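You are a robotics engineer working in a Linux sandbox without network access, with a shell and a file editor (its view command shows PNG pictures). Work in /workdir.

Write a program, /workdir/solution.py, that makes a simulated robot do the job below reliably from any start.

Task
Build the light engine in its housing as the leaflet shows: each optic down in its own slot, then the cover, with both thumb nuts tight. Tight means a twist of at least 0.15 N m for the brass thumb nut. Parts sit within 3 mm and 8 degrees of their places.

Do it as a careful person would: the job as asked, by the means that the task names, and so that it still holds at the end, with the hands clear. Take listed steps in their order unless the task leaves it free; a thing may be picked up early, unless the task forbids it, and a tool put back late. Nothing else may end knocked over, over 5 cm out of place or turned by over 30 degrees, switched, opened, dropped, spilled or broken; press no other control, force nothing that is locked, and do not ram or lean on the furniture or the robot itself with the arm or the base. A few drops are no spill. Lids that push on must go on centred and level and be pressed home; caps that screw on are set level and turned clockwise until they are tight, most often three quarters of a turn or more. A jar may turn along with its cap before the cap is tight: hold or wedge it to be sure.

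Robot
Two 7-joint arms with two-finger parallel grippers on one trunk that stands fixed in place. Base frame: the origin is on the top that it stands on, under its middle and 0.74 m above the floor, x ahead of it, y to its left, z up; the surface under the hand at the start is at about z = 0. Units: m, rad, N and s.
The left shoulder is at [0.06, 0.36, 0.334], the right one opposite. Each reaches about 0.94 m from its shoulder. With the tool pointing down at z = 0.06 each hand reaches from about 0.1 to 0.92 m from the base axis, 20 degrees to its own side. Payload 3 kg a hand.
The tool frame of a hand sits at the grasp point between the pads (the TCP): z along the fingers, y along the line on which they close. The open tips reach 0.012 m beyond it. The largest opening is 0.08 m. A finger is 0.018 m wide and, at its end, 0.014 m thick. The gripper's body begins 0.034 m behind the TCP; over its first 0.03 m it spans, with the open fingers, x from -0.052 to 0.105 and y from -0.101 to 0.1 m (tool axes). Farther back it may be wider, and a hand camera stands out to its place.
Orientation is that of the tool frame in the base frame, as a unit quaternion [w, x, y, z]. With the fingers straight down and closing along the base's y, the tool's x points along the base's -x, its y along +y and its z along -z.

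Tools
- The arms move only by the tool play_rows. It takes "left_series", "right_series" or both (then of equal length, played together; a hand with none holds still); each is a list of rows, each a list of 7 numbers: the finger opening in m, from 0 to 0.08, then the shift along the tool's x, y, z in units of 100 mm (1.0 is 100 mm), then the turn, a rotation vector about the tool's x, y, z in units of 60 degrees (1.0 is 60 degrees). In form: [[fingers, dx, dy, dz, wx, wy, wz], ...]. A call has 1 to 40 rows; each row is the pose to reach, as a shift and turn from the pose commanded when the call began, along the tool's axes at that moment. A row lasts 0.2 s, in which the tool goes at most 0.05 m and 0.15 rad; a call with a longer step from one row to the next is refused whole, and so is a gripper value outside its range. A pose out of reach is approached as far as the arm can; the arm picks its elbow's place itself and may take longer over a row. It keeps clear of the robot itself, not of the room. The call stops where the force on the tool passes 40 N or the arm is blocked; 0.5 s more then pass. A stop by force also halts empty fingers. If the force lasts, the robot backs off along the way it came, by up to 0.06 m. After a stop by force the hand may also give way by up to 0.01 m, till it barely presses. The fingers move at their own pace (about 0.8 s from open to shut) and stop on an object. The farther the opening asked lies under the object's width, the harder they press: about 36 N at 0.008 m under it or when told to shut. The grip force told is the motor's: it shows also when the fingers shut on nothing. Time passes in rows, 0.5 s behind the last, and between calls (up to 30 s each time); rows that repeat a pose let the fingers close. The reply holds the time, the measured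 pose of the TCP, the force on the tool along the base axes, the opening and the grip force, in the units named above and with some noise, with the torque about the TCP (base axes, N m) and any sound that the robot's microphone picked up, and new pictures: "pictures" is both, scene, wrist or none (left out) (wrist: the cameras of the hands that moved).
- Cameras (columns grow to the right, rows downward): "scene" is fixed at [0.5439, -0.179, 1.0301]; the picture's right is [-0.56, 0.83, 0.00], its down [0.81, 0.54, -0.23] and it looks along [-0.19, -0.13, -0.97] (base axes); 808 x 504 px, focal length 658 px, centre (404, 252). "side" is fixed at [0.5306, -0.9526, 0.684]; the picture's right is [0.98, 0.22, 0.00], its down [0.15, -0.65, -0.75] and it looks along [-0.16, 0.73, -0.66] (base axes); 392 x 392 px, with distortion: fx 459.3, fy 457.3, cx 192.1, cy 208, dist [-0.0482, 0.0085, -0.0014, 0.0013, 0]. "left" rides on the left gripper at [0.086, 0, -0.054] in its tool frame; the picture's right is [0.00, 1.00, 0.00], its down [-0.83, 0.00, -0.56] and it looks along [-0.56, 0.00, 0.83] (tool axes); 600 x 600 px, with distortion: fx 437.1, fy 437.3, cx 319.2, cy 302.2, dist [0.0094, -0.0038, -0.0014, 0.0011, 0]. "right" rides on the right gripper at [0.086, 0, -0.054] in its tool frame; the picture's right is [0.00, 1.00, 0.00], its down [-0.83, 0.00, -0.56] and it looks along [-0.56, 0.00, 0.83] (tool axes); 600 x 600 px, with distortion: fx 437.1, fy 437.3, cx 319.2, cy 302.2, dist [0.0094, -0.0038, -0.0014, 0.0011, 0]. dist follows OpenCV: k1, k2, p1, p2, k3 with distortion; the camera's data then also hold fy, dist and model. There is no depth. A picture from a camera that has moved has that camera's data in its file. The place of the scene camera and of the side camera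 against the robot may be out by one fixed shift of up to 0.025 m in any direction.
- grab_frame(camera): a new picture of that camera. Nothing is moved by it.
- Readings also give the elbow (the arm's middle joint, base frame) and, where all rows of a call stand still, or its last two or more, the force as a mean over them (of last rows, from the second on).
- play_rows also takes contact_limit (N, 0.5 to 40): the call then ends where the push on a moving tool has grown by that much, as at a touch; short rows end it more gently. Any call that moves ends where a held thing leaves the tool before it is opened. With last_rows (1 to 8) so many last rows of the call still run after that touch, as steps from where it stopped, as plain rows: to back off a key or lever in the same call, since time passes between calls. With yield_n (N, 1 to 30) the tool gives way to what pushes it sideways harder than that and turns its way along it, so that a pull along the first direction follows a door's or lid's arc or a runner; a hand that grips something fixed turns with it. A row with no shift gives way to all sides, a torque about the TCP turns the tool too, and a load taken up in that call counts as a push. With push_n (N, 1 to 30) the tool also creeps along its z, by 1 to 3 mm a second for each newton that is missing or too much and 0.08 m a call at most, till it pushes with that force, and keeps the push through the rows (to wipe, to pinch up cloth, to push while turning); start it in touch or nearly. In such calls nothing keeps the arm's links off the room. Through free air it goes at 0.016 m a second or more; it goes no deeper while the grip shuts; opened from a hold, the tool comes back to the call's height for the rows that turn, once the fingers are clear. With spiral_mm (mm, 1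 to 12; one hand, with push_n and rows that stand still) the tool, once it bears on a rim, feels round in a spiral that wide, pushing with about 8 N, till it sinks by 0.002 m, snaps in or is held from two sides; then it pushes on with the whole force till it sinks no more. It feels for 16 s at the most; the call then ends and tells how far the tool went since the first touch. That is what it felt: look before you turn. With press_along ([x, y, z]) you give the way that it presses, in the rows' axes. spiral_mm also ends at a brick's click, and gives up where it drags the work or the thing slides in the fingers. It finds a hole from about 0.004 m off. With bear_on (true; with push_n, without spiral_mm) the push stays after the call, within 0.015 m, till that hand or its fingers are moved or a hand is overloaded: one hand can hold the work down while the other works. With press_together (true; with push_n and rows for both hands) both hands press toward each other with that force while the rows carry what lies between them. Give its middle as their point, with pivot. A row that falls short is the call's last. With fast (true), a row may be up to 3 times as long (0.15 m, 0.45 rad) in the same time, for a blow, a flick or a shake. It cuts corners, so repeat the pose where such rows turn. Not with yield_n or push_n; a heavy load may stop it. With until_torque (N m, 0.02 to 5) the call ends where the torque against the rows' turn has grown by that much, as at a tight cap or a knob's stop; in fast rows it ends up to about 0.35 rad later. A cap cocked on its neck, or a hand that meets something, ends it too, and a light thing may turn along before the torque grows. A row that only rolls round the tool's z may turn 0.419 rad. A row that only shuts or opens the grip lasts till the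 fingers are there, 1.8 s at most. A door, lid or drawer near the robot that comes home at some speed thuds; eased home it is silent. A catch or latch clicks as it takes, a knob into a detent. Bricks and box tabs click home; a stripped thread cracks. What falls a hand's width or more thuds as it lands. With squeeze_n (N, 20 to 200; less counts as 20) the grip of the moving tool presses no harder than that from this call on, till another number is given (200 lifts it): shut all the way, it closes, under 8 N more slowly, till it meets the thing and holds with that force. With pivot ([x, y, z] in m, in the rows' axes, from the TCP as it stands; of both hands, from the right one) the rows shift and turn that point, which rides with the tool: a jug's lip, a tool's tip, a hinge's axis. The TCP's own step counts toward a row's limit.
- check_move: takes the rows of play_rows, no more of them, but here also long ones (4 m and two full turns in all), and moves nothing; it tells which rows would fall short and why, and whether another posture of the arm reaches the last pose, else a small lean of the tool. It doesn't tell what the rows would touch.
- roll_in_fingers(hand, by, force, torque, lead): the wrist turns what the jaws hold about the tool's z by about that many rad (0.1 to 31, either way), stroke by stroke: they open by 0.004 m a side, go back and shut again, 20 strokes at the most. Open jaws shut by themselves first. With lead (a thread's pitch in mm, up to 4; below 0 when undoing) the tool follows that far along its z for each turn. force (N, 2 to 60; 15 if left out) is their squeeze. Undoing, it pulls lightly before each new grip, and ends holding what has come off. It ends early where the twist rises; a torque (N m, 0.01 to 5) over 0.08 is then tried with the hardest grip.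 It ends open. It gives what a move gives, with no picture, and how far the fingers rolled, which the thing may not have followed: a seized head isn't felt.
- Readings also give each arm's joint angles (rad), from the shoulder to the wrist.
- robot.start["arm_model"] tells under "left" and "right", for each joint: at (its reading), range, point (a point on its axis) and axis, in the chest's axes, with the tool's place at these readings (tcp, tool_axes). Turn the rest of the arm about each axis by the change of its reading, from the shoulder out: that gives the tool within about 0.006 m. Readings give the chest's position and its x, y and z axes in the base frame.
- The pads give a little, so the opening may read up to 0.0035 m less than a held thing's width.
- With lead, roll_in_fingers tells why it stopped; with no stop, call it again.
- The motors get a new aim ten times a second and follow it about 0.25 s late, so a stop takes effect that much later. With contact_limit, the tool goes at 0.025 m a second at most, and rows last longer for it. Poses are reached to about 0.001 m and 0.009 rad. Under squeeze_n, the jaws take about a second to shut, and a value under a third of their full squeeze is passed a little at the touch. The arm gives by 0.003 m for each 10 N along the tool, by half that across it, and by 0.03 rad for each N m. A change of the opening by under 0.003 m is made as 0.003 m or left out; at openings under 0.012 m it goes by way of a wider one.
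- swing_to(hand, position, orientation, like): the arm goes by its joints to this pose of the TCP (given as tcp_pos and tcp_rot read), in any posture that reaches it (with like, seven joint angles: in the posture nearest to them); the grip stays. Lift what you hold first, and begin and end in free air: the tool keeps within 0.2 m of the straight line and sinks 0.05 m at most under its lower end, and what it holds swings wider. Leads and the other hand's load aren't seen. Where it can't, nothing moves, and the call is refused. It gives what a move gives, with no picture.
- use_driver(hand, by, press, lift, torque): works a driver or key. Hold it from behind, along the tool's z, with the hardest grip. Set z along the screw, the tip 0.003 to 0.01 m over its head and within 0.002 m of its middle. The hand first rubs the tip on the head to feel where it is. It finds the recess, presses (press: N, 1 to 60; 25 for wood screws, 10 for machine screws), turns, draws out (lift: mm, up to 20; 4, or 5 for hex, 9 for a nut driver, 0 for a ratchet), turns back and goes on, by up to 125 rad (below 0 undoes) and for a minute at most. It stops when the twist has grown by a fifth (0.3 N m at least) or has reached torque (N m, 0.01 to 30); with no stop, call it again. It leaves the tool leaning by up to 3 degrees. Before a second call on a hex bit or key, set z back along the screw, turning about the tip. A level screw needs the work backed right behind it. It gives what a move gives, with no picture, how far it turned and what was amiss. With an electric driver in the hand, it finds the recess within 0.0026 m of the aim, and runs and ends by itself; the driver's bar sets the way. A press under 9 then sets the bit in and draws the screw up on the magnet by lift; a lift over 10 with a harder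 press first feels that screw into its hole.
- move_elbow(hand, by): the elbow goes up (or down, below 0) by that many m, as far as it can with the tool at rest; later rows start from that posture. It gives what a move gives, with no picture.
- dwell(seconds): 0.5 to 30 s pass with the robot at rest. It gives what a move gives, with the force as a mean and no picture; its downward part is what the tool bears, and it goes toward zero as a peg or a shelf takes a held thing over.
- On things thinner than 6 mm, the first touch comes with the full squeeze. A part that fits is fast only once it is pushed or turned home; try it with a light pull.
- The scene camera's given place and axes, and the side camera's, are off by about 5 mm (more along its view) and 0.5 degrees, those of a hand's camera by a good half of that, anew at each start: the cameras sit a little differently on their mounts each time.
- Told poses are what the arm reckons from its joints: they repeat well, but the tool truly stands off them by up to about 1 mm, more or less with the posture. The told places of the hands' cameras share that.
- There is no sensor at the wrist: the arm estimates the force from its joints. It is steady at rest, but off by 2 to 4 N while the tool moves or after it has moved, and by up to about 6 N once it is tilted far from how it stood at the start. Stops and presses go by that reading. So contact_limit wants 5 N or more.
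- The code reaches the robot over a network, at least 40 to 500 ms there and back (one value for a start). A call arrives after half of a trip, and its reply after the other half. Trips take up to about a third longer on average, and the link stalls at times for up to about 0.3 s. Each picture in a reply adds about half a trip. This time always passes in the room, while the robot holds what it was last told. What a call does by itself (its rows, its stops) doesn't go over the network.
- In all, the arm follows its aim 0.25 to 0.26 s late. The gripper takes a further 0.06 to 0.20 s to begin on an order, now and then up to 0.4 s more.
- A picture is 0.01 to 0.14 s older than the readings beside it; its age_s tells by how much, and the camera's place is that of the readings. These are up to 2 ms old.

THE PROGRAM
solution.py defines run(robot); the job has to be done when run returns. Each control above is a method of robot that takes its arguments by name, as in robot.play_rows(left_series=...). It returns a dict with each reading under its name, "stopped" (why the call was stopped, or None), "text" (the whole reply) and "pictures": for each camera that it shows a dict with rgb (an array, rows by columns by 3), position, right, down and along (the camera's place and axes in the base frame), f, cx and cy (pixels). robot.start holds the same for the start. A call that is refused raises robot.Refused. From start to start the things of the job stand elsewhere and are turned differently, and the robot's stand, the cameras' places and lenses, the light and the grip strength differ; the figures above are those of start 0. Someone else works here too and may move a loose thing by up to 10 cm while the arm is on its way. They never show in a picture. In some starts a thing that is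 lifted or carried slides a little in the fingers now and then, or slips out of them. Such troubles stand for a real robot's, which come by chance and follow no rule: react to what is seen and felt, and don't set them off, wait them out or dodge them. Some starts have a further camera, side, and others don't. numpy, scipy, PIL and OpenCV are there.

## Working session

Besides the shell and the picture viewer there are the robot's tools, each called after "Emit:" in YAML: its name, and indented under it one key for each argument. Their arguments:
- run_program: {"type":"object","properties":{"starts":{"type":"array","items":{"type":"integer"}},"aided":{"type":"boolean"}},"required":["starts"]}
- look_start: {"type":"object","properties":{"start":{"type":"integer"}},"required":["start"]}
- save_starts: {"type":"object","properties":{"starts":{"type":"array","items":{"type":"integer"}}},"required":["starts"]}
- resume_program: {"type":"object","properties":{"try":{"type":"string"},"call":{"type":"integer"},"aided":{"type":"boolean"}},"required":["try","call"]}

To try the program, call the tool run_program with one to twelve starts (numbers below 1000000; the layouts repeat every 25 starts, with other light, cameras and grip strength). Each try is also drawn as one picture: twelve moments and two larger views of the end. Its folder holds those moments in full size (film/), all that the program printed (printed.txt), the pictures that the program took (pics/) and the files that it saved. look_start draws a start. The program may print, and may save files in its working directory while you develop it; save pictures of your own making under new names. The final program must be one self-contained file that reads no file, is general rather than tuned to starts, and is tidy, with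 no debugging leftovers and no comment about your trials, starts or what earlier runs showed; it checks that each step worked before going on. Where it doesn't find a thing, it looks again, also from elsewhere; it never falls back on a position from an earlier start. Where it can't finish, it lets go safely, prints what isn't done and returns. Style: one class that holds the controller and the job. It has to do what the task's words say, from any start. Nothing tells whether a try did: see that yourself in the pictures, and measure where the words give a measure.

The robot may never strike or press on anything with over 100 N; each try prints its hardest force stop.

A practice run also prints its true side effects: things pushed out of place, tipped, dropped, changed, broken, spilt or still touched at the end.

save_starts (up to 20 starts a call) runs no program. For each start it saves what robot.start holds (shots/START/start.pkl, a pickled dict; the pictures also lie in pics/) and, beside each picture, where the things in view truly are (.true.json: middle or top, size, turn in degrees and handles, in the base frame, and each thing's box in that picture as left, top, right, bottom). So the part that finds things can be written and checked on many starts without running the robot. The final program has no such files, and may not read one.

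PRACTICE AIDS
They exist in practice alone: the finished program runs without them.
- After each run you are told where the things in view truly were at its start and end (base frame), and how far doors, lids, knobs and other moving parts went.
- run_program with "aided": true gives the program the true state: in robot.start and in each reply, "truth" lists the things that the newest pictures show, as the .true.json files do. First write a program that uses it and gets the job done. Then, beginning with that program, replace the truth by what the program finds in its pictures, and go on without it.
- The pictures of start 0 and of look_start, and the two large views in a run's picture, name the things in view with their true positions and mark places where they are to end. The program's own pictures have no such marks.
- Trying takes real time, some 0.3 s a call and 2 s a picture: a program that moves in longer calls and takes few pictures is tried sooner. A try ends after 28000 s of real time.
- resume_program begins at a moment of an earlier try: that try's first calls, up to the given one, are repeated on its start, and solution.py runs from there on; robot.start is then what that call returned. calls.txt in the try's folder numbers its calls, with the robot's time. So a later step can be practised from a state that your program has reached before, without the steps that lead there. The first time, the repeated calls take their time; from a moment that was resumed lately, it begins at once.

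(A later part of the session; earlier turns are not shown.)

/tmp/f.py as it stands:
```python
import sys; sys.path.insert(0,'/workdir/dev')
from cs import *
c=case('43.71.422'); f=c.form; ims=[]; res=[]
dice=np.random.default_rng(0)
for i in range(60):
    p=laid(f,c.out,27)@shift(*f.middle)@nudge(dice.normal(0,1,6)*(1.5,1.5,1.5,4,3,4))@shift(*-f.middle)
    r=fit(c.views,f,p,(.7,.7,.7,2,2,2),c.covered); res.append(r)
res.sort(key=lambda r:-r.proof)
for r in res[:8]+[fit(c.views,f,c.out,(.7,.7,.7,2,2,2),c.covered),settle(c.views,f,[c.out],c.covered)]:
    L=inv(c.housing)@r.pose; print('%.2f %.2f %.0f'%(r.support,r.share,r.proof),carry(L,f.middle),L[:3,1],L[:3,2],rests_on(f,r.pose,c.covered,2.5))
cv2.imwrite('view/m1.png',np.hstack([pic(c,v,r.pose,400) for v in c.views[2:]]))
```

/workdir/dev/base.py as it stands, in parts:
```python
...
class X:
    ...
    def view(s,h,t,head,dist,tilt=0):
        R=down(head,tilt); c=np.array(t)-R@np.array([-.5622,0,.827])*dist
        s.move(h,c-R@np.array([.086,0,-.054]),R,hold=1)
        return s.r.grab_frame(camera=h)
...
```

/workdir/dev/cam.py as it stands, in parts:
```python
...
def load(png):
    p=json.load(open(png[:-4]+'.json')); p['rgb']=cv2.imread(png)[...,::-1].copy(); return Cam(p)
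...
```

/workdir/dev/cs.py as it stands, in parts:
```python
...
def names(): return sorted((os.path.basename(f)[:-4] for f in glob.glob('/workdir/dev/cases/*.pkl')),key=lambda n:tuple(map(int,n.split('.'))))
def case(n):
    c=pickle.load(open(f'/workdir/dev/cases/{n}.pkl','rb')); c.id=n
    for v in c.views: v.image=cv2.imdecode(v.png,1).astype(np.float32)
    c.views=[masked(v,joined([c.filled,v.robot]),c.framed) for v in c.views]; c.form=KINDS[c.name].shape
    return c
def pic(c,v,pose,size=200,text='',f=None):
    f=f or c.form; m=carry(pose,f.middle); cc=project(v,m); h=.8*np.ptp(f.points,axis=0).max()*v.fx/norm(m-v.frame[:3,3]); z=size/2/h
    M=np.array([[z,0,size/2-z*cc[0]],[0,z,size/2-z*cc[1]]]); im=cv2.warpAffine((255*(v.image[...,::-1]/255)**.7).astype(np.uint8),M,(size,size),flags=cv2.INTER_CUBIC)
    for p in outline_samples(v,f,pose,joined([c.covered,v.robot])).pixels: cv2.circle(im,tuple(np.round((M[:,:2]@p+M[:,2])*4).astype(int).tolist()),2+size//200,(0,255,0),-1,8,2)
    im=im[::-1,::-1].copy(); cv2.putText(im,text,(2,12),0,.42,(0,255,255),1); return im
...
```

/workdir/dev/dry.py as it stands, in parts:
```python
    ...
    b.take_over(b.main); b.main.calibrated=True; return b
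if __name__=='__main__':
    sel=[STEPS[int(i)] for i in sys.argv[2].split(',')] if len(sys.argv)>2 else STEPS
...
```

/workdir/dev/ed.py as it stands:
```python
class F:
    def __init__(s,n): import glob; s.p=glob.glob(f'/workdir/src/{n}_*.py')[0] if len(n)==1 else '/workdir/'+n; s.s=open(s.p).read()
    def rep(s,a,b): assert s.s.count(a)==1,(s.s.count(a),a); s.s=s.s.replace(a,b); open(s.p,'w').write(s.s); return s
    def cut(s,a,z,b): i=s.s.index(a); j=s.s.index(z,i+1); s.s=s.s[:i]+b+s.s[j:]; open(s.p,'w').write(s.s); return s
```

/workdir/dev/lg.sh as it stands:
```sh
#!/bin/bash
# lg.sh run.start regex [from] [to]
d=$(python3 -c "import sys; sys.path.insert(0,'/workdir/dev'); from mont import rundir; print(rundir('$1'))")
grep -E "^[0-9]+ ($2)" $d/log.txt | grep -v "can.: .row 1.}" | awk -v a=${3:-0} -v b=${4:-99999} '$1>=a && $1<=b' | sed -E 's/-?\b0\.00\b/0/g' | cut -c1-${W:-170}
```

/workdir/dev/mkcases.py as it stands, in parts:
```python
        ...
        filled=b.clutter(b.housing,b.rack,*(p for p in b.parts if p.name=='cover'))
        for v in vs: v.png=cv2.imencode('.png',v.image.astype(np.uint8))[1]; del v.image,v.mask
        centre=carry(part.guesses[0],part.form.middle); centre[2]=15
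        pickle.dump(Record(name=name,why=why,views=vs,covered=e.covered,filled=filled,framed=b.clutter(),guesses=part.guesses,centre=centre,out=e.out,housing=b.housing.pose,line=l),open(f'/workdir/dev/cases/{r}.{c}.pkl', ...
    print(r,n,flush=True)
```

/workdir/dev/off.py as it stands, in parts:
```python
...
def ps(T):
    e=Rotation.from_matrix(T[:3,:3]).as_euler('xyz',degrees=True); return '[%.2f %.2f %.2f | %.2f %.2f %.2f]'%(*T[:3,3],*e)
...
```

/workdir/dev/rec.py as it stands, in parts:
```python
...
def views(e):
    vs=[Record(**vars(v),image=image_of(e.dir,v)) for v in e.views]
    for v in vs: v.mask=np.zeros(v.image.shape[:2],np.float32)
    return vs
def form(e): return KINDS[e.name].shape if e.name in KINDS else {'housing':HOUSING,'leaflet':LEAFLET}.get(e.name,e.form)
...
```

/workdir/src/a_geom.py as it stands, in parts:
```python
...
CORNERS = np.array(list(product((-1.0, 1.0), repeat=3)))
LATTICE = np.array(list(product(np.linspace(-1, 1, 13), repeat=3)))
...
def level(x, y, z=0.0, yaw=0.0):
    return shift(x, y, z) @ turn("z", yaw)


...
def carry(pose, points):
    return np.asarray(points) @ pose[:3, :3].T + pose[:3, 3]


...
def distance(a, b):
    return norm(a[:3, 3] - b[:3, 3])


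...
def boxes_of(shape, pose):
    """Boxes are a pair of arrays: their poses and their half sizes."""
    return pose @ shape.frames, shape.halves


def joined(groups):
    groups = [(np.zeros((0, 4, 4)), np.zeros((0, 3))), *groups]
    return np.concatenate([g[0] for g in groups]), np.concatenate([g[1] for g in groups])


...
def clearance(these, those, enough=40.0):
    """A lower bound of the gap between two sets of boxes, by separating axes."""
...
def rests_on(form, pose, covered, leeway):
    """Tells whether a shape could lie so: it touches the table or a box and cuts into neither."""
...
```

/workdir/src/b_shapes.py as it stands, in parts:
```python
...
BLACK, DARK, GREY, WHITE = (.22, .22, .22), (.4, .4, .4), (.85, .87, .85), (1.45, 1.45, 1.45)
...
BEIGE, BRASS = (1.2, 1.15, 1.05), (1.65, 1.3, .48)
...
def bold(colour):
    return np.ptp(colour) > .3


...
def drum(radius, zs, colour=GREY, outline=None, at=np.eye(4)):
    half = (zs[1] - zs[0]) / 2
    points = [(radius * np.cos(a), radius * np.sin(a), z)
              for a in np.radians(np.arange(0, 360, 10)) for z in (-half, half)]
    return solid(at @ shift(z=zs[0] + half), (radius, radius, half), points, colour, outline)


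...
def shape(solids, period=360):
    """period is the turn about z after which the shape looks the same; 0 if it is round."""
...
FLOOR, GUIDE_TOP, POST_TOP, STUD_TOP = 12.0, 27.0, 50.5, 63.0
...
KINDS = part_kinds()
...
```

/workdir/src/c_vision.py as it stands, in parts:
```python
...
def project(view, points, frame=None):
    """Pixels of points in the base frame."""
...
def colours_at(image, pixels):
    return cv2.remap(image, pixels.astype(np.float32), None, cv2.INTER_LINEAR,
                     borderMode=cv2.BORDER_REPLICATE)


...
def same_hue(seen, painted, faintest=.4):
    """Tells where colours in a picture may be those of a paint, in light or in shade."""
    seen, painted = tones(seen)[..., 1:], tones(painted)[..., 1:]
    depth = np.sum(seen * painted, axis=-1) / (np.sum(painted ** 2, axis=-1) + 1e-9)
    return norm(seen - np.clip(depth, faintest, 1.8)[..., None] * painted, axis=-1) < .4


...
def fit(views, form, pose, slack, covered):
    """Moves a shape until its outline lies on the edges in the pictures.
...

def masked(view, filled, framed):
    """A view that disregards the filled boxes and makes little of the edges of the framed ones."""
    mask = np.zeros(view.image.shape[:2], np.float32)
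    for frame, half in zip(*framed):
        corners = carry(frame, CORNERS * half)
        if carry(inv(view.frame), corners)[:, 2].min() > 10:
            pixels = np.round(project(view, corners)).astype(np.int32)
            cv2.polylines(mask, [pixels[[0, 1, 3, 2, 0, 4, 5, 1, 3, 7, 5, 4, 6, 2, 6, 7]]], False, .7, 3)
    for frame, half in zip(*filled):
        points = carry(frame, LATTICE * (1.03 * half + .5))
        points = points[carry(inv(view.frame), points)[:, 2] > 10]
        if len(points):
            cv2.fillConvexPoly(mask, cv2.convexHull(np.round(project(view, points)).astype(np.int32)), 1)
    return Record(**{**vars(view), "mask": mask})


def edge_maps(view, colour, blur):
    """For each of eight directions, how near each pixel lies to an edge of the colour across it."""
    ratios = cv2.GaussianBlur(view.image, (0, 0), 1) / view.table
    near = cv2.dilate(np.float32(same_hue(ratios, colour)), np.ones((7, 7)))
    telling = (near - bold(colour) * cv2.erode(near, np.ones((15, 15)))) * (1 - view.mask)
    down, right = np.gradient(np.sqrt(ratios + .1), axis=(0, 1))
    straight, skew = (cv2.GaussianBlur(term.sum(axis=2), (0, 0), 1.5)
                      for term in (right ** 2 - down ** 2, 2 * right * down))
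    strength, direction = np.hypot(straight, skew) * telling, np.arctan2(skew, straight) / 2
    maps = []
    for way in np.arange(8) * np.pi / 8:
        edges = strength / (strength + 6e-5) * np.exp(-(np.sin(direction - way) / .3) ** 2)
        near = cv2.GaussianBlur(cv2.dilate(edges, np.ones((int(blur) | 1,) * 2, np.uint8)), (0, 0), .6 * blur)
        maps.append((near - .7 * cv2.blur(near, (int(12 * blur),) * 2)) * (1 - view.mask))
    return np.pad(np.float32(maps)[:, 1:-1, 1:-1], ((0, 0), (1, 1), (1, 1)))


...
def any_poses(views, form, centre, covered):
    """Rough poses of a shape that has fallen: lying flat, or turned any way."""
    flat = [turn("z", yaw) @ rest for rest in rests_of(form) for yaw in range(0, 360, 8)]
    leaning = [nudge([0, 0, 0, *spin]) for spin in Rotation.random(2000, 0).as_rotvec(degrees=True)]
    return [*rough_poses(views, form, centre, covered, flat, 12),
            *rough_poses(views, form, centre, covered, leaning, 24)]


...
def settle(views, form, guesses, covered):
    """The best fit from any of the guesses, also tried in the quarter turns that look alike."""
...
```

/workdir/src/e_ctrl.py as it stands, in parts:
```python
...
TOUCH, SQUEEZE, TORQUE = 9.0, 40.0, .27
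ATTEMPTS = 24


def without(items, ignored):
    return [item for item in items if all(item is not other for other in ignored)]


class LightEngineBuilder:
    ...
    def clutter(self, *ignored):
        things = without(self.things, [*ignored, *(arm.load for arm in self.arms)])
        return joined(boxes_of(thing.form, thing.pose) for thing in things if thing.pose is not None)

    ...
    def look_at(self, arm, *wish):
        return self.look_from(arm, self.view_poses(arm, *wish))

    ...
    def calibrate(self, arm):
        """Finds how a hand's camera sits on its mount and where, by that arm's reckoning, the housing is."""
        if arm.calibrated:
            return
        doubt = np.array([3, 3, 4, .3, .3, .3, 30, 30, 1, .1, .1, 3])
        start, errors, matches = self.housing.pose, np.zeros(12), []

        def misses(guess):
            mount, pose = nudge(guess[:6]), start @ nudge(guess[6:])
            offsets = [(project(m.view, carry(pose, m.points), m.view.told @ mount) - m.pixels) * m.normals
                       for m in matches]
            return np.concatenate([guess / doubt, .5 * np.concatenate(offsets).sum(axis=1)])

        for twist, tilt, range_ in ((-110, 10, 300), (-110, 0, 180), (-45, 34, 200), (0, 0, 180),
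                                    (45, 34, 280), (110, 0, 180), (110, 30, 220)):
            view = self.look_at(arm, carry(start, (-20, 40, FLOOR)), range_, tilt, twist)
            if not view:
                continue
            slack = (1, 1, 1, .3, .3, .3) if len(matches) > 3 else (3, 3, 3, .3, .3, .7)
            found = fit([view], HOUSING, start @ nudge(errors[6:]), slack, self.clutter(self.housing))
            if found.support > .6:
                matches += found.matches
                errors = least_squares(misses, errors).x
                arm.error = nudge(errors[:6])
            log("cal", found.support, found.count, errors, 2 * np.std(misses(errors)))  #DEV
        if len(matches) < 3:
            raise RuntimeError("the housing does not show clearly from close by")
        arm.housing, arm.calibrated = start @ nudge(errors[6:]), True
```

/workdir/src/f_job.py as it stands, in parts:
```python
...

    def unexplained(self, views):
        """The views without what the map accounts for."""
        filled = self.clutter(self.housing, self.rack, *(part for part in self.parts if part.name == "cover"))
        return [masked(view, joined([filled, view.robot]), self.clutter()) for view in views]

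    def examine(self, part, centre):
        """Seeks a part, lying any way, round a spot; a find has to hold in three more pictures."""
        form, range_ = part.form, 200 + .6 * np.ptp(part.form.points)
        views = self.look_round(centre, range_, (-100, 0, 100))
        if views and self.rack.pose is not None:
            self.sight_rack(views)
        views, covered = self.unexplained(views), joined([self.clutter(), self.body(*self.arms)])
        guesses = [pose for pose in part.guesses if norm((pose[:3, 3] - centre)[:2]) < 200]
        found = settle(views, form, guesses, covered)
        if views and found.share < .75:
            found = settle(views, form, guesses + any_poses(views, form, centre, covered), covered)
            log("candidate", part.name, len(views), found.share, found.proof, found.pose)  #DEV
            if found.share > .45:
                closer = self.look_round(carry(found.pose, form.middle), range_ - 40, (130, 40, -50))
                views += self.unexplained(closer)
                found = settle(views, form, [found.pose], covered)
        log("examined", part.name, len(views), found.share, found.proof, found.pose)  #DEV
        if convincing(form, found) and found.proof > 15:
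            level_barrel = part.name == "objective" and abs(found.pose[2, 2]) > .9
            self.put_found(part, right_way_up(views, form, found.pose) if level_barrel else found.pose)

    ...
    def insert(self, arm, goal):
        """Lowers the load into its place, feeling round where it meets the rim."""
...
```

View /workdir/view/m1.png

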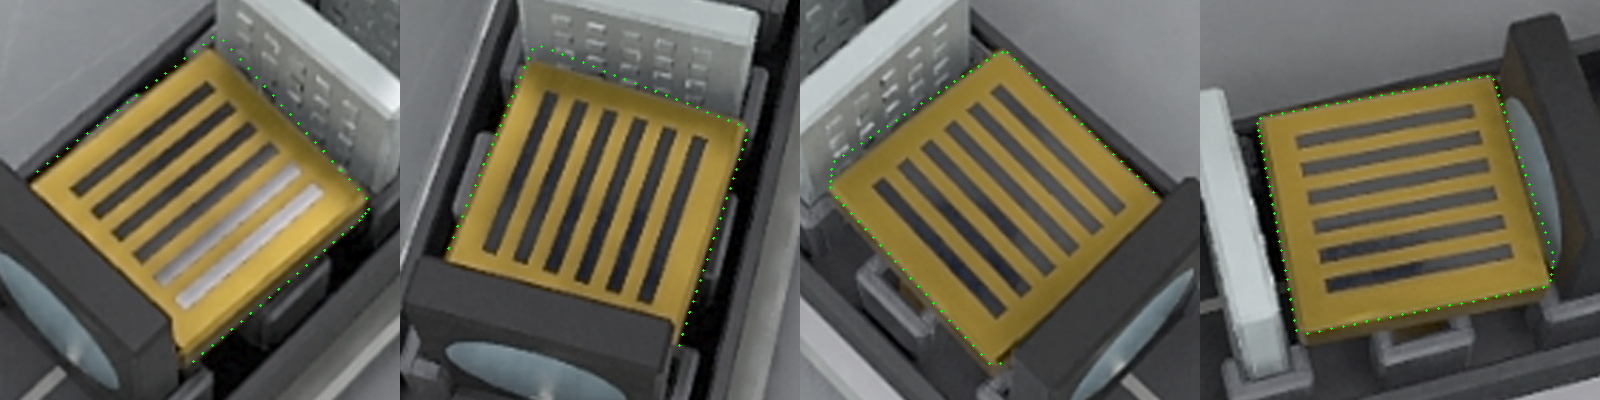

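```bash
cd /workdir && python3 - <<'E'
import sys; sys.path.insert(0,'dev')
from ed import *
c=F('c')
c.cut('def masked(','def edge_maps','''def silhouette(view, boxes):
    image = np.zeros(view.image.shape[:2], np.float32)
    for frame, half in zip(*boxes):
        points = carry(frame, LATTICE * (1.03 * half + .5))
        points = points[carry(inv(view.frame), points)[:, 2] > 10]
        if len(points):
            cv2.fillConvexPoly(image, cv2.convexHull(np.round(project(view, points)).astype(np.int32)), 1)
    return image


def near_hue(view, colour, faintest=.4):
    ratios = cv2.GaussianBlur(view.image, (0, 0), 1) / view.table
    return cv2.dilate(np.float32(same_hue(ratios, colour, faintest)), np.ones((7, 7)))


def masked(view, form, framed, filled, alike):
    """A view that makes little of the edges of the framed boxes and disregards the filled ones.

    A shape's bold tint counts even there, except in the boxes of things that are tinted alike.
    """
    mask = np.zeros(view.image.shape[:2], np.float32)
    for frame, half in zip(*framed):
        corners = carry(frame, CORNERS * half)
        if carry(inv(view.frame), corners)[:, 2].min() > 10:
            pixels = np.round(project(view, corners)).astype(np.int32)
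            cv2.polylines(mask, [pixels[[0, 1, 3, 2, 0, 4, 5, 1, 3, 7, 5, 4, 6, 2, 6, 7]]], False, .7, 3)
    mask = np.maximum(mask, silhouette(view, filled)) * (1 - form.bold * near_hue(view, form.tint, .6))
    return Record(**{**vars(view), "mask": np.maximum(mask, silhouette(view, joined([alike, view.robot])))})


''')
c.cut('    ratios = cv2.GaussianBlur(view.image, (0, 0), 1) / view.table\n    near = cv2.dilate','    straight, skew','''    tinted = near_hue(view, colour)
    telling = (tinted - bold(colour) * cv2.erode(tinted, np.ones((15, 15)))) * (1 - view.mask)
    down, right = np.gradient(np.sqrt(cv2.GaussianBlur(view.image, (0, 0), 1) / view.table + .1), axis=(0, 1))
''')
f=F('f')
f.cut('    def unexplained(','    def examine','''    def unexplained(self, views, form):
        """The views, for seeking a shape, without what the map accounts for."""
        hollow = [self.housing, self.rack, *(part for part in self.parts if part.name == "cover")]
        unlike = [part for part in self.parts if not same_hue(part.form.tint, form.tint)]
        boxes = self.clutter(), self.clutter(*hollow), self.clutter(*hollow, *unlike)
        return [masked(view, form, *boxes) for view in views]

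''')
f.rep('self.unexplained(views), joined','self.unexplained(views, form), joined').rep('self.unexplained(closer)','self.unexplained(closer, form)')
m=F('dev/mkcases.py')
m.rep("        for v in vs: v.png","        alike=b.clutter(b.housing,b.rack,*(p for p in b.parts if p.name=='cover' or not same_hue(p.form.tint,part.form.tint)))\n        for v in vs: v.png").rep('filled=filled,','filled=filled,alike=alike,')
F('dev/cs.py').rep("c.views=[masked(v,joined([c.filled,v.robot]),c.framed) for v in c.views]; c.form=KINDS[c.name].shape","c.form=KINDS[c.name].shape; c.views=[masked(v,c.form,c.framed,c.filled,c.alike) for v in c.views]")
E
(python3 dev/mkcases.py 39.25 39.51 39.28 39.29 39.31 39.32 39.33 39.35 39.37 39.41 39.45 39.39 > /tmp/o1 2>&1 & python3 dev/mkcases.py 43.57 43.64 43.76 43.50 43.63 43.68 43.70 43.71 43.72 43.55 43.61 43.52 > /tmp/o2 2>&1; wait); cat /tmp/o1 /tmp/o2 | tr '\n' ';'; python3 /tmp/f.py; python3 - <<'E'
import sys; sys.path.insert(0,'/workdir/dev')
from cs import *
for n,k in KINDS.items(): print(n,k.shape.bold,[m for m,j in KINDS.items() if m!=n and same_hue(j.shape.tint,k.shape.tint)])
E
```

```text
39.25 5;39.51 13;39.28 3;39.29 4;39.31 0;39.32 29;39.33 4;39.35 4;39.37 6;39.41 6;39.45 2;39.39 18;43.57 5;43.64 5;43.76 7;43.50 5;43.63 4;43.68 4;43.70 0;43.71 11;43.72 1;43.55 14;43.61 4;43.52 2;0.93 0.86 162 [-120.14   69.17   30.65] [-0.01  0.    1.  ] [-1.    0.06 -0.01] True
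0.92 0.86 162 [-120.16   69.17   30.68] [-0.02 -0.    1.  ] [-1.    0.06 -0.02] True
0.92 0.86 162 [-120.13   69.17   30.6 ] [-0. -0.  1.] [-1.    0.06 -0.  ] True
0.92 0.86 162 [-120.13   69.18   30.65] [-0.01  0.    1.  ] [-1.    0.06 -0.01] True
0.92 0.86 162 [-120.1    69.18   30.63] [-0.    0.01  1.  ] [-1.    0.06 -0.  ] True
0.92 0.86 162 [-120.11   69.18   30.65] [-0.  0.  1.] [-1.    0.06 -0.  ] True
0.92 0.86 162 [-120.16   69.12   30.71] [-0.03 -0.01  1.  ] [-1.    0.06 -0.02] True
0.92 0.86 162 [-120.09   69.19   30.62] [0. 0. 1.] [-1.    0.06  0.  ] True
0.85 0.76 125 [-120.24   69.59   32.63] [-0.    0.19  0.98] [-1.    0.06 -0.01] True
0.92 0.86 159 [-120.14   69.17   30.61] [-0.01 -0.    1.  ] [-1.    0.06 -0.01] True
red panel True []
green panel True []
blue panel True []
mirror False ['lens array', 'condenser', 'prism', 'objective', 'cover']
relay lens True []
pink splitter True []
yellow splitter True ['converter', 'nut']
lens array False ['mirror', 'condenser', 'prism', 'objective', 'cover']
ultraviolet filter True []
condenser False ['mirror', 'lens array', 'prism', 'objective', 'cover']
converter True ['yellow splitter', 'nut']
prism False ['mirror', 'lens array', 'condenser', 'objective', 'cover']
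objective False ['mirror', 'lens array', 'condenser', 'prism', 'cover']
cover False ['mirror', 'lens array', 'condenser', 'prism', 'objective']
nut True ['yellow splitter', 'converter']
```

```bash
cd /workdir && cat > dev/reg.py <<'E'
# reg.py k n [ids...] : offline examine on the saved cases
import sys; sys.path.insert(0,'/workdir/dev')
from cs import *
def examine(c,f,guesses,wide):
    vs=c.views[:3]; r=settle(vs,f,guesses,c.covered); s='%.2f'%r.share
    if wide or r.share<.75:
        r=settle(vs,f,guesses+any_poses(vs,f,c.centre,c.covered),c.covered); s+=' %.2f'%r.share
        if r.share>.45 and len(c.views)>3: r=settle(c.views,f,[r.pose],c.covered)
    return r,s
def off_by(f,a,b):
    A,B=carry(a,f.points),carry(b,f.points); return norm(A[:,None]-B,axis=2).min(1).max()
if __name__=='__main__':
  for n in (sys.argv[3:] or names())[int(sys.argv[1])::int(sys.argv[2])]:
    if n.startswith('39.32') and int(n.split('.')[2])>1200: continue
    c=case(n); t=time.time(); r,s=examine(c,c.form,c.guesses,c.why in('slip','miss'))
    print(n,c.name,c.why,'old',' '.join(c.line.replace('None','[').split('[')[0].split()[-3:]),'new',s,'-> %.2f %.0f'%(r.share,r.proof),'off %.1f'%off_by(c.form,r.pose,c.out) if r.pose is not None else 'off none','%.0fs'%(time.time()-t),flush=True)
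    if r.pose is not None: np.save(f'/tmp/reg_{n}.npy',r.pose)
E
nohup python3 dev/reg.py 0 2 > /tmp/r0 2>&1 &
nohup python3 dev/reg.py 1 2 > /tmp/r1 2>&1 &
sleep 1; cd /workdir; W=150 dev/lg.sh 43.63 "." 556 572 | head -20; W=150 dev/lg.sh 43.68 "." 160 172 | head -12; W=150 dev/lg.sh 43.57 "STOP|lowered|option|housing|SETBACK|found|gripped|locate" 305 420 | head -50
```

```text
560 option right cover 32.75 [0 -5.00 19.00 | 180.00 15.00 -90.00] 70.00 [79, 340, 19, 18, 13, -7] [61, 463, 19, -76, -8, -13]
563 locate cover 0.77 375 [122.35 -23.90 0 | 0 0 52.44] [0.80 -1.16 0 | 0 0 -0.02]
567 STOP stopped in row 3 (right hand): the force on the tool passed its limit at 65 N (the readings are from after the stop); the commanded pose is n
567 gripped 69.50 [1.20 1.00 8.20] [0.06 0.45 0.91 | -0.27 0.02 -0.22]
572 lowered 0.50 [-0.75 -0.25 -0.32 | -0.05 -0.17 0.42] [-0.40 -0.20 0.90] [-1.676, -0.513, 2.88, 2.567]
163 gripped 4.90 [-0.40 1.00 -0.10] [0.01 -0.47 -0.69 | -0.04 0.06 -0.03]
167 housing 0.99 510 [0.22 0.28 -0.12 | 0 0 -0.01]
168 STOP stopped in row 23 (right hand): the force on the tool passed its limit at 40 N (the readings are from after the stop); the commanded pose is 
168 lowered -0.22 [0.56 0.28 0.38 | 0.04 -0.16 -0.07] [-1.30 -0.30 1.00] [-0.517, 0.232, 0.808, 2.84]
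309 option right ultraviolet filter 17.54 [0 0 29.00 | -180.00 0 -90.00] 36 [-7, 513, 38, -14, 0, 0] [50, 343, 42, 40, 0, 0]
311 locate ultraviolet filter 0.99 102 [567.64 -426.42 8.23 | 0 0 -66.55] [0.24 -0.04 0 | 0 0 0]
315 gripped 36.00 [-0.20 -1.60 -0.70] [-0.04 0.44 -0.07 | 0.20 0.16 0.02]
319 housing 0.84 95 [0.33 0.13 -0.30 | 0 0 -0.03]
320 STOP touch
320 lowered 13.68 [-0.02 0.16 -13.68 | 0.11 0.01 -0.11] [-1.00 -1.00 0.50] [0.061, 0.215, 0.62, 2.827]
322 STOP touch
322 lowered 12.58 [-0.50 1.23 -12.58 | -0.09 -0.15 0.25] [-3.80 -4.30 3.90] [0.063, 0.218, 0.616, 2.829]
324 STOP touch
324 lowered 13.88 [0.05 -0.05 -13.88 | -0.19 -0.11 -0.21] [-4.30 -1.20 2.40] [0.051, 0.215, 0.63, 2.827]
326 STOP touch
326 lowered 13.87 [-0.08 -0.08 -13.87 | 0.20 0.22 -0.21] [1.50 0.50 1.00] [0.072, 0.215, 0.618, 2.826]
328 STOP touch
328 lowered 14.08 [0.18 -0.90 -14.08 | -0.30 -0.06 -0.11] [-0.20 -2.00 3.00] [0.045, 0.216, 0.637, 2.826]
330 STOP touch
330 lowered 13.48 [-0.94 -0.04 -13.48 | -0.04 -0.05 0.15] [-0.10 -2.90 1.30] [0.061, 0.216, 0.62, 2.827]
332 STOP touch
332 lowered 12.98 [-0.80 0.38 -12.98 | -0.15 0 0.15] [-3.60 -4.50 4.30] [0.061, 0.218, 0.62, 2.827]
334 STOP touch
334 lowered 13.48 [-0.95 -0.61 -13.48 | -0.03 -0.30 0.25] [0.40 0.20 -0.40] [0.056, 0.218, 0.627, 2.827]
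338 lowered -0.87 [-0.54 0.33 0.87 | 0 -0.04 0.46] [0.10 -0.70 0.70] [-1.169, -0.747, 2.217, 2.393]
340 SETBACK the ultraviolet filter does not go into its place
349 found ultraviolet filter slant 0 [-210.33 180.10 18.04]   
351 option right ultraviolet filter 24.75 [0 0 29.00 | -180.00 0 -90.00] 36 [50, 456, 29, -97, 0, 0] [50, 343, 42, 40, 0, 0]
354 locate ultraviolet filter 1.00 120 [350.86 -8.19 0 | 0 0 -91.01] [-0.18 0.37 0 | 0 0 0.30]
358 gripped 36.00 [-1.00 0.20 0.30] [-0.44 0.30 -0.30 | -0.34 0.12 0.02]
362 housing 0.78 96 [0.46 -0.08 -0.30 | 0 0 -0.02]
363 STOP touch
363 lowered 14.75 [0.21 -0.63 -14.75 | 0.33 -0.29 -0.06] [0.10 0.30 0.40] [-0.031, 0.229, 0.695, 2.822]
365 STOP touch
365 lowered 14.75 [-0.21 -0.20 -14.75 | -0.30 -0.02 0.26] [0.90 -1.80 -0.50] [-0.037, 0.227, 0.709, 2.82]
367 STOP touch
367 lowered 13.15 [-0.33 1.50 -13.15 | -0.51 0.07 0.30] [-2.80 -3.10 3.00] [-0.024, 0.232, 0.696, 2.82]
369 STOP touch
369 lowered 14.54 [1.01 -0.17 -14.54 | 0.02 -0.16 -0.10] [-1.00 -1.20 1.40] [-0.019, 0.227, 0.695, 2.822]
371 STOP touch
371 lowered 14.45 [0.15 0.15 -14.45 | -0.09 -0.11 -0.10] [0.30 -0.40 0] [-0.024, 0.227, 0.693, 2.822]
373 STOP touch
373 lowered 13.25 [-0.33 1.08 -13.25 | -0.24 -0.17 0.30] [-3.80 -4.30 5.50] [-0.017, 0.23, 0.686, 2.822]
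375 STOP touch
375 lowered 14.45 [-0.35 -0.48 -14.45 | -0.32 0.23 0.05] [-0.20 -0.40 -1.30] [-0.019, 0.225, 0.695, 2.82]
377 lowered -0.75 [-0.18 1.93 0.75 | -0.19 -0.07 0.05] [-7.10 -6.80 5.30] [0.091, 0.286, 0.55, 2.791]
392 found ultraviolet filter slant 0 [-195.62 65.97 30.15]   
394 option right ultraviolet filter 39.22 [0 0 29.00 | -180.00 0 -90.00] 36 [50, 341, 41, 39, 0, 0] [50, 343, 42, 40, 0, 0]
396 locate ultraviolet filter 1.00 71 [279.85 -99.39 12.00 | 0 0 44.10] [0.02 -1.14 0 | 0 0 -0.21]
400 gripped 36.00 [-1.50 0 0.70] [0.39 -0.11 -0.20 | -0.11 0.04 0.25]
404 housing 0.96 95 [-2.04 -0.03 -0.33 | 0 0 0.02]
405 STOP touch
405 lowered 12.39 [0.15 -0.87 -12.39 | 0.18 -0.28 -0.06] [-0.60 0 0] [0.108, 0.209, 0.572, 2.838]
407 lowered -0.71 [-0.04 -0.50 0.71 | 0.12 -0.13 -0.01] [-3.10 2.90 7.30] [0.215, 0.264, 0.438, 2.806]
```

```bash
cd /workdir; W=150 dev/lg.sh 43.57 "cal |housing|MAP housing" | head -50; for r in 64 76 50 63 68 70 71 72 55 61 52; do echo -n "$r: "; grep -cE "^[0-9]+ lowered (1[0-9]|[6-9])\." runs/043_start$r/log.txt | tr '\n' ' '; grep -E "^[0-9]+ cal " runs/043_start$r/log.txt | sed -n 7p | cut -c1-120; done
```

```text
21 cal 0.99 490 [0.03 0.01 -0.01 -0.06 0 0 0.49 -3.01 0 0 0.01 -0.07] 0.18
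24 cal 0.99 636 [0.54 -1.15 -1.43 -0.31 -0.28 0.31 0.10 -4.27 1.40 0 -0.13 -0.51] 0.27
27 cal 0.99 624 [4.05 -2.31 -2.53 -0.24 -0.27 0.49 -2.57 -1.28 1.39 0.07 -0.10 -0.64] 0.29
30 cal 0.99 666 [4.53 -1.78 -1.82 -0.21 -0.42 0.90 -2.29 -1.26 0.90 0.19 0.04 -1.07] 0.51
33 cal 0.99 522 [4.45 -1.30 -1.78 -0.04 -0.35 1.03 -2.58 -1.22 0.78 0.20 0.17 -1.16] 0.58
36 cal 0.99 671 [3.96 -1.19 -1.34 -0.01 -0.29 0.71 -2.05 -1.09 0.57 0.04 0.10 -0.83] 0.64
39 cal 0.98 608 [3.93 -1.27 -1.25 -0.01 -0.28 0.71 -2.07 -1.10 0.42 0.04 0.11 -0.82] 0.61
55 MAP housing [368.35 -284.65 0.42 | 0.04 0.11 -45.72]
67 housing 0.97 594 [0.03 -0.44 -0.02 | 0 0 -0.16]
94 housing 0.99 501 [0.07 -1.09 0.17 | 0 0 -0.09]
113 housing 0.99 517 [0.39 0.14 0.09 | 0 0 -0.06]
134 housing 1.00 608 [-0.23 -0.98 0.10 | 0 0 -0.08]
156 housing 0.99 402 [-0.60 -0.21 -0.04 | 0 0 -0.07]
175 housing 1.00 267 [1.11 -0.29 0.13 | 0 0 -0.10]
194 housing 0.99 365 [-0.14 0.50 0.12 | 0 0 -0.04]
213 housing 0.99 213 [0.74 -0.02 0.76 | 0 0 -0.01]
232 housing 0.99 483 [0.14 -0.03 -0.34 | 0 0 -0.09]
251 housing 0.98 410 [0.71 -0.41 -0.42 | 0 0 -0.06]
273 housing 0.98 245 [-1.79 -0.10 -0.24 | 0 0 -0.07]
296 housing 0.98 210 [-1.67 -0.09 -0.54 | 0 0 -0.08]
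319 housing 0.84 95 [0.33 0.13 -0.30 | 0 0 -0.03]
362 housing 0.78 96 [0.46 -0.08 -0.30 | 0 0 -0.02]
404 housing 0.96 95 [-2.04 -0.03 -0.33 | 0 0 0.02]
434 housing 0.98 258 [-1.01 0.01 -0.21 | 0 0 -0.10]
453 housing 0.99 210 [-1.44 -0.23 -0.57 | 0 0 -0.12]
477 cal 0.93 223 [-0.01 -0.11 0.52 0 0.05 0.03 2.64 -0.59 0.03 0.01 0 0.85] 0.37
480 cal 0.98 315 [-0.03 0.25 0.69 -0.10 0.18 0 2.03 -1.50 0.20 0 0.01 0.92] 0.37
485 cal 0.97 401 [-1.64 1.43 1.48 -0.14 0.17 0.07 0.11 -0.34 0.39 0 -0.01 0.84] 0.35
490 cal 0.98 374 [-1.81 1.76 1.83 -0.15 0.16 0.15 -0.49 -0.38 0.19 -0.05 0 0.77] 0.36
495 cal 0.93 320 [-1.67 1.78 1.77 -0.13 0.11 0.21 -0.50 -0.38 0.17 -0.05 -0.01 0.69] 0.36
501 cal 0.97 317 [-1.49 1.95 1.62 -0.11 0.08 0.09 -0.40 -0.42 0.16 -0.06 0 0.81] 0.41
505 cal 0.96 404 [-1.42 1.91 1.68 -0.11 0.04 0.17 -0.50 -0.41 0.11 -0.06 0.02 0.73] 0.42
620 housing 0.97 69 [1.54 -0.07 -0.19 | 0 0 0.09]
648 housing 0.98 64 [-0.20 -0.80 0.16 | 0 0 -0.02]
677 housing 0 0 [-2.67 -1.97 0.11 | -0.04 0.04 0.73]
718 housing 0.98 94 [0.30 0.85 -0.02 | 0 0 0.03]
64: 3 39 cal 0.99 613 [-0.31 0.72 -2.40 0.23 0.06 -0.08 -0.56 -1.32 -0.03 0.08 -0.00 0.17] 0.36
76: 4 40 cal 0.99 623 [-2.18 -2.04 3.29 -0.04 0.15 -0.09 1.06 -2.14 0.07 0.05 -0.01 0.02] 0.23
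50: 11 42 cal 0.99 609 [2.39 -1.18 2.16 -0.13 0.09 -0.24 -2.88 1.00 -1.19 -0.14 0.04 0.25] 0.42
63: 3 40 cal 0.99 607 [1.04 -1.03 0.45 0.04 0.04 0.05 -1.86 -0.95 0.30 -0.07 0.08 -0.17] 0.41
68: 4 39 cal 0.99 609 [-2.88 -0.28 -5.33 0.43 0.07 0.05 2.06 -3.86 -0.01 0.06 -0.03 -0.18] 0.57
70: 4 41 cal 0.98 608 [1.20 -4.72 1.53 -0.16 -0.08 0.01 -1.19 -2.79 -0.05 0.09 -0.03 -0.20] 0.41
71: 1 40 cal 0.99 624 [0.64 -1.17 5.07 -0.28 0.48 -0.07 -4.29 2.13 -0.24 0.05 0.01 0.03] 0.28
72: 5 40 cal 0.99 613 [1.89 1.43 -1.81 0.05 0.15 0.10 -2.89 2.10 -0.17 0.04 0.05 0.02] 0.39
55: 4 41 cal 0.99 605 [3.49 -2.04 1.56 0.13 0.36 -0.11 -7.27 -1.44 0.61 -0.04 -0.04 0.08] 0.36
61: 0 41 cal 0.99 623 [-0.43 1.33 4.08 -0.24 0.20 -0.44 0.05 3.54 -0.46 -0.05 0.10 0.39] 0.34
52: 7 40 cal 0.99 602 [2.24 -2.52 -3.86 0.00 0.08 -0.37 -2.93 -1.15 -0.04 0.09 0.03 0.54] 0.33
```

```bash
cd /workdir; grep -h "MAP housing" runs/0{35,37,39,43}*/log.txt | awk '{print $NF}' | tr -d ']' | sort -n | tr '\n' ' '; echo; cat /tmp/r0 /tmp/r1 | wc -l
```

```text
-134.89 -134.71 -45.72 -45.42 -45.34 -45.31 -45.28 -45.25 -45.22 -45.21 -45.18 -45.13 -45.12 -45.12 -45.11 -45.10 -45.09 -45.07 -45.06 -45.05 -45.04 -45.03 -45.01 -45.01 -44.96 -44.96 -44.95 -44.92 -44.92 -44.91 -44.89 -44.88 -44.84 -44.81 -44.81 -44.77 -44.72 -44.72 -44.72 -44.69 -44.68 -44.61 -44.58 
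0
```

```bash
cd /workdir; ps aux | grep reg.py | head -3; cat /tmp/r0 /tmp/r1 | head
```

```text
agent     4418  0.0  0.0   4320  2668 ?        S    00:28   0:00 grep reg.py
39.25.81 prism  old 3 0.88 195.09 new 0.88 -> 0.88 195 off 0.0 22s
```

```bash
cd /workdir; python3 - <<'E'
import sys; sys.path.insert(0,'dev')
from ed import *
F('e').cut('        for twist, tilt, range_ in ((-110, 10, 300)','            if not view:','''        for x, range_, tilt, twist in CALIBRATION_VIEWS:
            view = self.look_at(arm, carry(start, (x, 50, FLOOR)), range_, tilt, twist)
''').rep('ATTEMPTS = 24\n','''ATTEMPTS = 24
# Where along the housing a hand's camera aims to be calibrated, with its range, tilt and twist.
CALIBRATION_VIEWS = ((-50, 300, 10, -110), (30, 180, 0, -110), (-130, 200, 0, -70), (-20, 200, 34, -45),
                     (40, 180, 0, 0), (-140, 180, 0, 0), (-50, 280, 34, 45), (-130, 180, 0, 110),
                     (20, 220, 30, 110))
''')
F('f').rep('if views and found.share < .75:','if views and (self.failures or found.share < .75):')
E
grep -H "MAP housing" runs/0{35,37,39,43}*/log.txt | awk '{print $NF,$1}' | tr -d ']' | sort -n | sed -n '3,6p;40,43p'; sleep 560; cat /tmp/r0 /tmp/r1 | wc -l
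```

```text
-45.72 runs/043_start57/log.txt:55
-45.42 runs/035_start14/log.txt:82
-45.34 runs/037_start38/log.txt:53
-45.31 runs/035_start17/log.txt:55
-44.69 runs/039_start41/log.txt:61
-44.68 runs/039_start28/log.txt:56
-44.61 runs/037_start43/log.txt:55
-44.58 runs/037_start42/log.txt:95
30
```

```bash
sleep 575; cat /tmp/r0 /tmp/r1 | wc -l
```

```text
64
```

```bash
sleep 575; cat /tmp/r0 /tmp/r1 | wc -l
```

```text
94
```

```bash
for i in $(seq 57); do pgrep -f reg.py >/dev/null || break; sleep 10; done; cat /tmp/r0 /tmp/r1 | wc -l; cat /tmp/r0 /tmp/r1 | sort -t. -k1,1n -k2,2n -k3,3n | awk '{for(i=1;i<=NF;i++){if($i=="off")o=$(i+1); if($i=="->")s=$(i+1); if($i=="old")q=$(i+2)}; if(o=="none"||o>1.5||s<.65||s<q-.06)print}'
```

```text
130
39.25.238 mirror  old 3 0.81 46.17 new 0.69 0.69 -> 0.69 62 off 0.2 49s
39.28.218 mirror  old 3 0.78 42.01 new 0.70 0.70 -> 0.70 65 off 0.3 48s
39.32.249 mirror slip old 6 0.72 97.25 new 0.50 0.82 -> 0.82 264 off 91.0 69s
39.32.312 mirror  old 6 0.64 96.17 new 0.80 -> 0.80 152 off 2.1 11s
39.32.347 mirror  old 6 0.70 128.72 new 0.52 0.80 -> 0.75 287 off 8.9 60s
39.32.382 mirror miss old 3 0.76 70.77 new 0.83 0.83 -> 0.83 162 off 11.5 39s
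39.32.422 mirror miss old 6 0.71 127.70 new 0.85 0.85 -> 0.79 324 off 5.1 60s
39.32.461 mirror  old 6 0.63 89.14 new 0.35 0.83 -> 0.77 304 off 2.7 61s
39.32.497 mirror  old 6 0.63 87.25 new 0.75 -> 0.75 129 off 3.7 11s
39.32.536 mirror  old 6 0.63 91.27 new 0.80 -> 0.80 151 off 7.3 11s
39.32.557 mirror miss old 3 0.77 72.57 new 0.79 0.79 -> 0.79 146 off 11.1 40s
39.32.594 mirror  old 6 0.68 116.02 new 0.83 -> 0.83 160 off 7.5 11s
39.32.624 mirror miss old 6 0.69 118.60 new 0.81 0.81 -> 0.71 252 off 7.0 60s
39.32.654 mirror miss old 6 0.61 81.44 new 0.80 0.82 -> 0.73 266 off 2.8 60s
39.32.687 mirror  old 6 0.64 96.44 new 0.67 0.69 -> 0.68 246 off 3.0 65s
39.32.978 ultraviolet filter  old 6 0.68 79.21 new 0.07 0.70 -> 0.70 86 off 3.4 47s
39.39.572 objective  old 3 0.82 164.91 new 0.82 -> 0.82 165 off 10.2 13s
39.39.1265 nut miss old 6 0.81 61.93 new 0.71 0.69 -> 0.62 55 off 7.2 177s
39.41.226 mirror  old 3 0.82 42.79 new 0.75 -> 0.75 68 off 0.7 14s
39.51.173 prism  old 3 0.81 162.95 new 0.91 -> 0.91 193 off 1.6 24s
39.51.625 yellow splitter  old 6 0.63 97.45 new 0.61 0.61 -> 0.63 97 off 0.0 56s
43.55.820 nut slip old 6 0.55 50.91 new 0.00 0.62 -> 0.56 54 off 0.2 80s
43.57.392 ultraviolet filter  old 3 0.87 41.75 new 0.88 -> 0.88 65 off 3.3 12s
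43.71.450 converter miss old 6 0.71 46.45 new 0.07 0.94 -> 0.94 179 off 20.5 57s
```

```bash
cd /workdir; for i in $(seq 50); do pgrep -f "dev/reg.py [01]" >/dev/null || break; sleep 10; done; cat /tmp/r0 /tmp/r1 | sort -t. -k1,1n -k2,2n -k3,3n | grep "^43.7" | awk '{for(i=1;i<=NF;i++){if($i=="off")o=$(i+1); if($i=="->")s=$(i+1); if($i=="old")q=$(i+2)}; if(o=="none"||o>1.5||s<.65||s<q-.06)print}'; cat > dev/regpic.py <<'E'
import sys; sys.path.insert(0,'/workdir/dev')
from cs import *
cols=[]
for n in sys.argv[1:]:
    c=case(n); p=np.load(f'/tmp/reg_{n}.npy'); cols.append(np.vstack([pic(c,v,p,260,n) for v in (c.views[0],c.views[-2],c.views[-1])]))
cv2.imwrite('/workdir/view/m1.png',np.hstack(cols))
E
python3 dev/regpic.py 39.39.1265 43.55.820 39.51.625 43.57.392 39.32.978 39.32.687
```

```text
43.71.422 converter slip old 6 0.84 47.16 new 0.00 0.88 -> 0.86 159 off 5.4 55s
43.71.450 converter miss old 6 0.71 46.45 new 0.07 0.94 -> 0.94 179 off 20.5 57s
43.71.469 converter miss old 3 0.86 25.03 new 0.22 0.92 -> 0.92 74 off 20.0 37s
43.71.488 converter miss old 3 0.86 25.57 new 0.22 0.92 -> 0.92 74 off 20.1 50s
43.71.507 converter miss old 3 0.81 26.62 new 0.17 0.92 -> 0.92 73 off 22.6 37s
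43.71.526 converter miss old 3 0.75 27.25 new 0.17 0.94 -> 0.94 80 off 19.0 39s
43.71.555 converter miss old 6 0.76 67.54 new 0.00 0.93 -> 0.95 179 off 20.3 46s
43.71.625 converter miss old 3 0.80 25.95 new 0.31 0.91 -> 0.91 74 off 19.4 41s
43.71.654 converter miss old 3 0.80 26.70 new 0.17 0.91 -> 0.91 74 off 19.4 38s
```

View /workdir/view/m1.png

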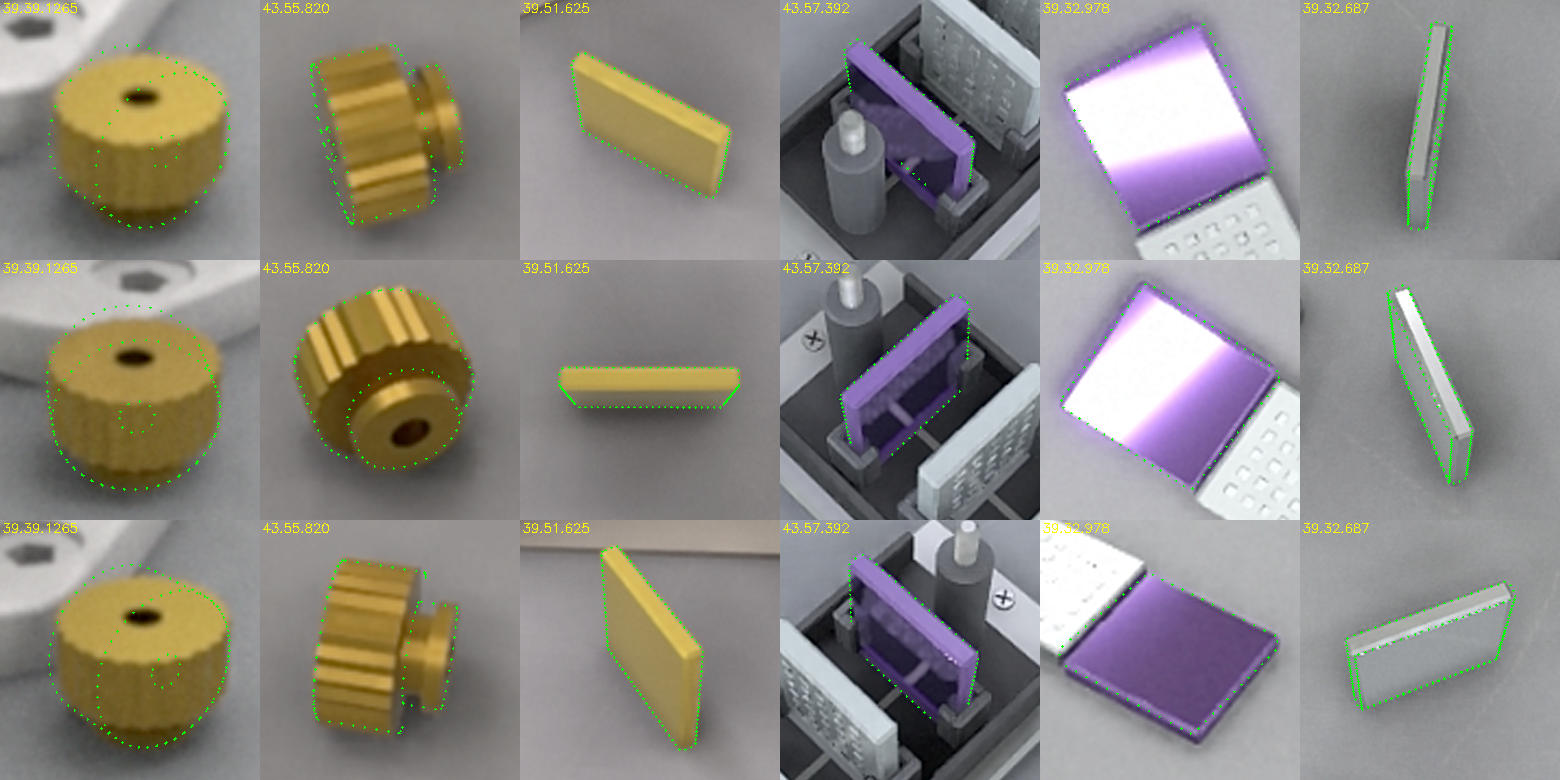

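```bash
cd /workdir; cat > /tmp/g.py <<'E'
import sys; sys.path.insert(0,'/workdir/dev')
from cs import *
c=case('39.39.1265'); f=c.form
m=carry(c.out,f.middle); p=level(*m[:2])
for _ in range(3): r=fit(c.views,f,p,(2,2,.5,.6,.6,0),c.covered); p=r.pose
print(ps(p),r.support,r.share,r.proof,r.count,rests_on(f,p,c.covered,2.5),clearance(boxes_of(f,p),c.covered),[float(colours_at(v.mask,project(v,carry(p,f.points))[None]).mean().round(2)) for v in c.views],[int(distance(v.frame,p)) for v in c.views])
C=[case(n) for n in ('43.55.820','43.55.909','39.29.742','39.33.670')]
def mk(rf,hf,rn,hn,rk,top,hole=True):
    return shape([drum(rf,(0,hf),BRASS,"plain"),drum(rn,(hf,hn),BRASS,"plain"),drum(rk,(hn,top),BRASS,"plain"),drum(rk,(top,top+.1),BRASS,"plain"),drum(2.3,(top+.1,top+.2),BLACK,"plain")]+[drum(2.3,(-.1,0),BLACK,"plain")]*hole,0)
def score(f):
    o=[]
    for c in C:
        p=c.out
        for _ in range(2): r=fit(c.views,f,p,(.5,.5,.5,2,2,2),c.covered); p=r.pose
        o.append(r.share)
    return np.array(o)
print('old',score(f)); x=np.array([7,2,5.3,6,11,16.]); b=score(mk(*x)); print(x,b)
for it in range(2):
  for i in range(5):
    for d in (-.5,.5) if it==0 else (-.25,.25):
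        y=x.copy(); y[i]+=d; s=score(mk(*y))
        if s.sum()>b.sum(): x,b=y,s; print(x,b,flush=True)
E
timeout 570 python3 /tmp/g.py
```

```text
[68.64 -248.68 0.01 | -0.00 0.53 0.00] 0.8890625 0.6462814 42.618946 640 True 2.5197310223134224 [0.5, 0.7300000190734863, 0.7400000095367432, 0.7400000095367432, 0.7200000286102295, 0.5] [223, 223, 223, 176, 177, 177]
old [0.55 0.77 0.77 0.83]
[ 7.   2.   5.3  6.  11.  16. ] [0.65 0.86 0.78 0.84]
[ 7.5  2.   5.3  6.  11.  16. ] [0.67 0.91 0.78 0.84]
[ 7.5  2.5  5.3  6.  11.  16. ] [0.68 0.91 0.78 0.84]
[ 7.25  2.5   5.3   6.   11.   16.  ] [0.69 0.92 0.78 0.84]
[ 7.25  2.25  5.3   6.   11.   16.  ] [0.71 0.92 0.78 0.84]
[ 7.25  2.25  5.55  6.   11.   16.  ] [0.71 0.92 0.78 0.84]
[ 7.25  2.25  5.55  6.   11.25 16.  ] [0.69 0.92 0.84 0.88]
```

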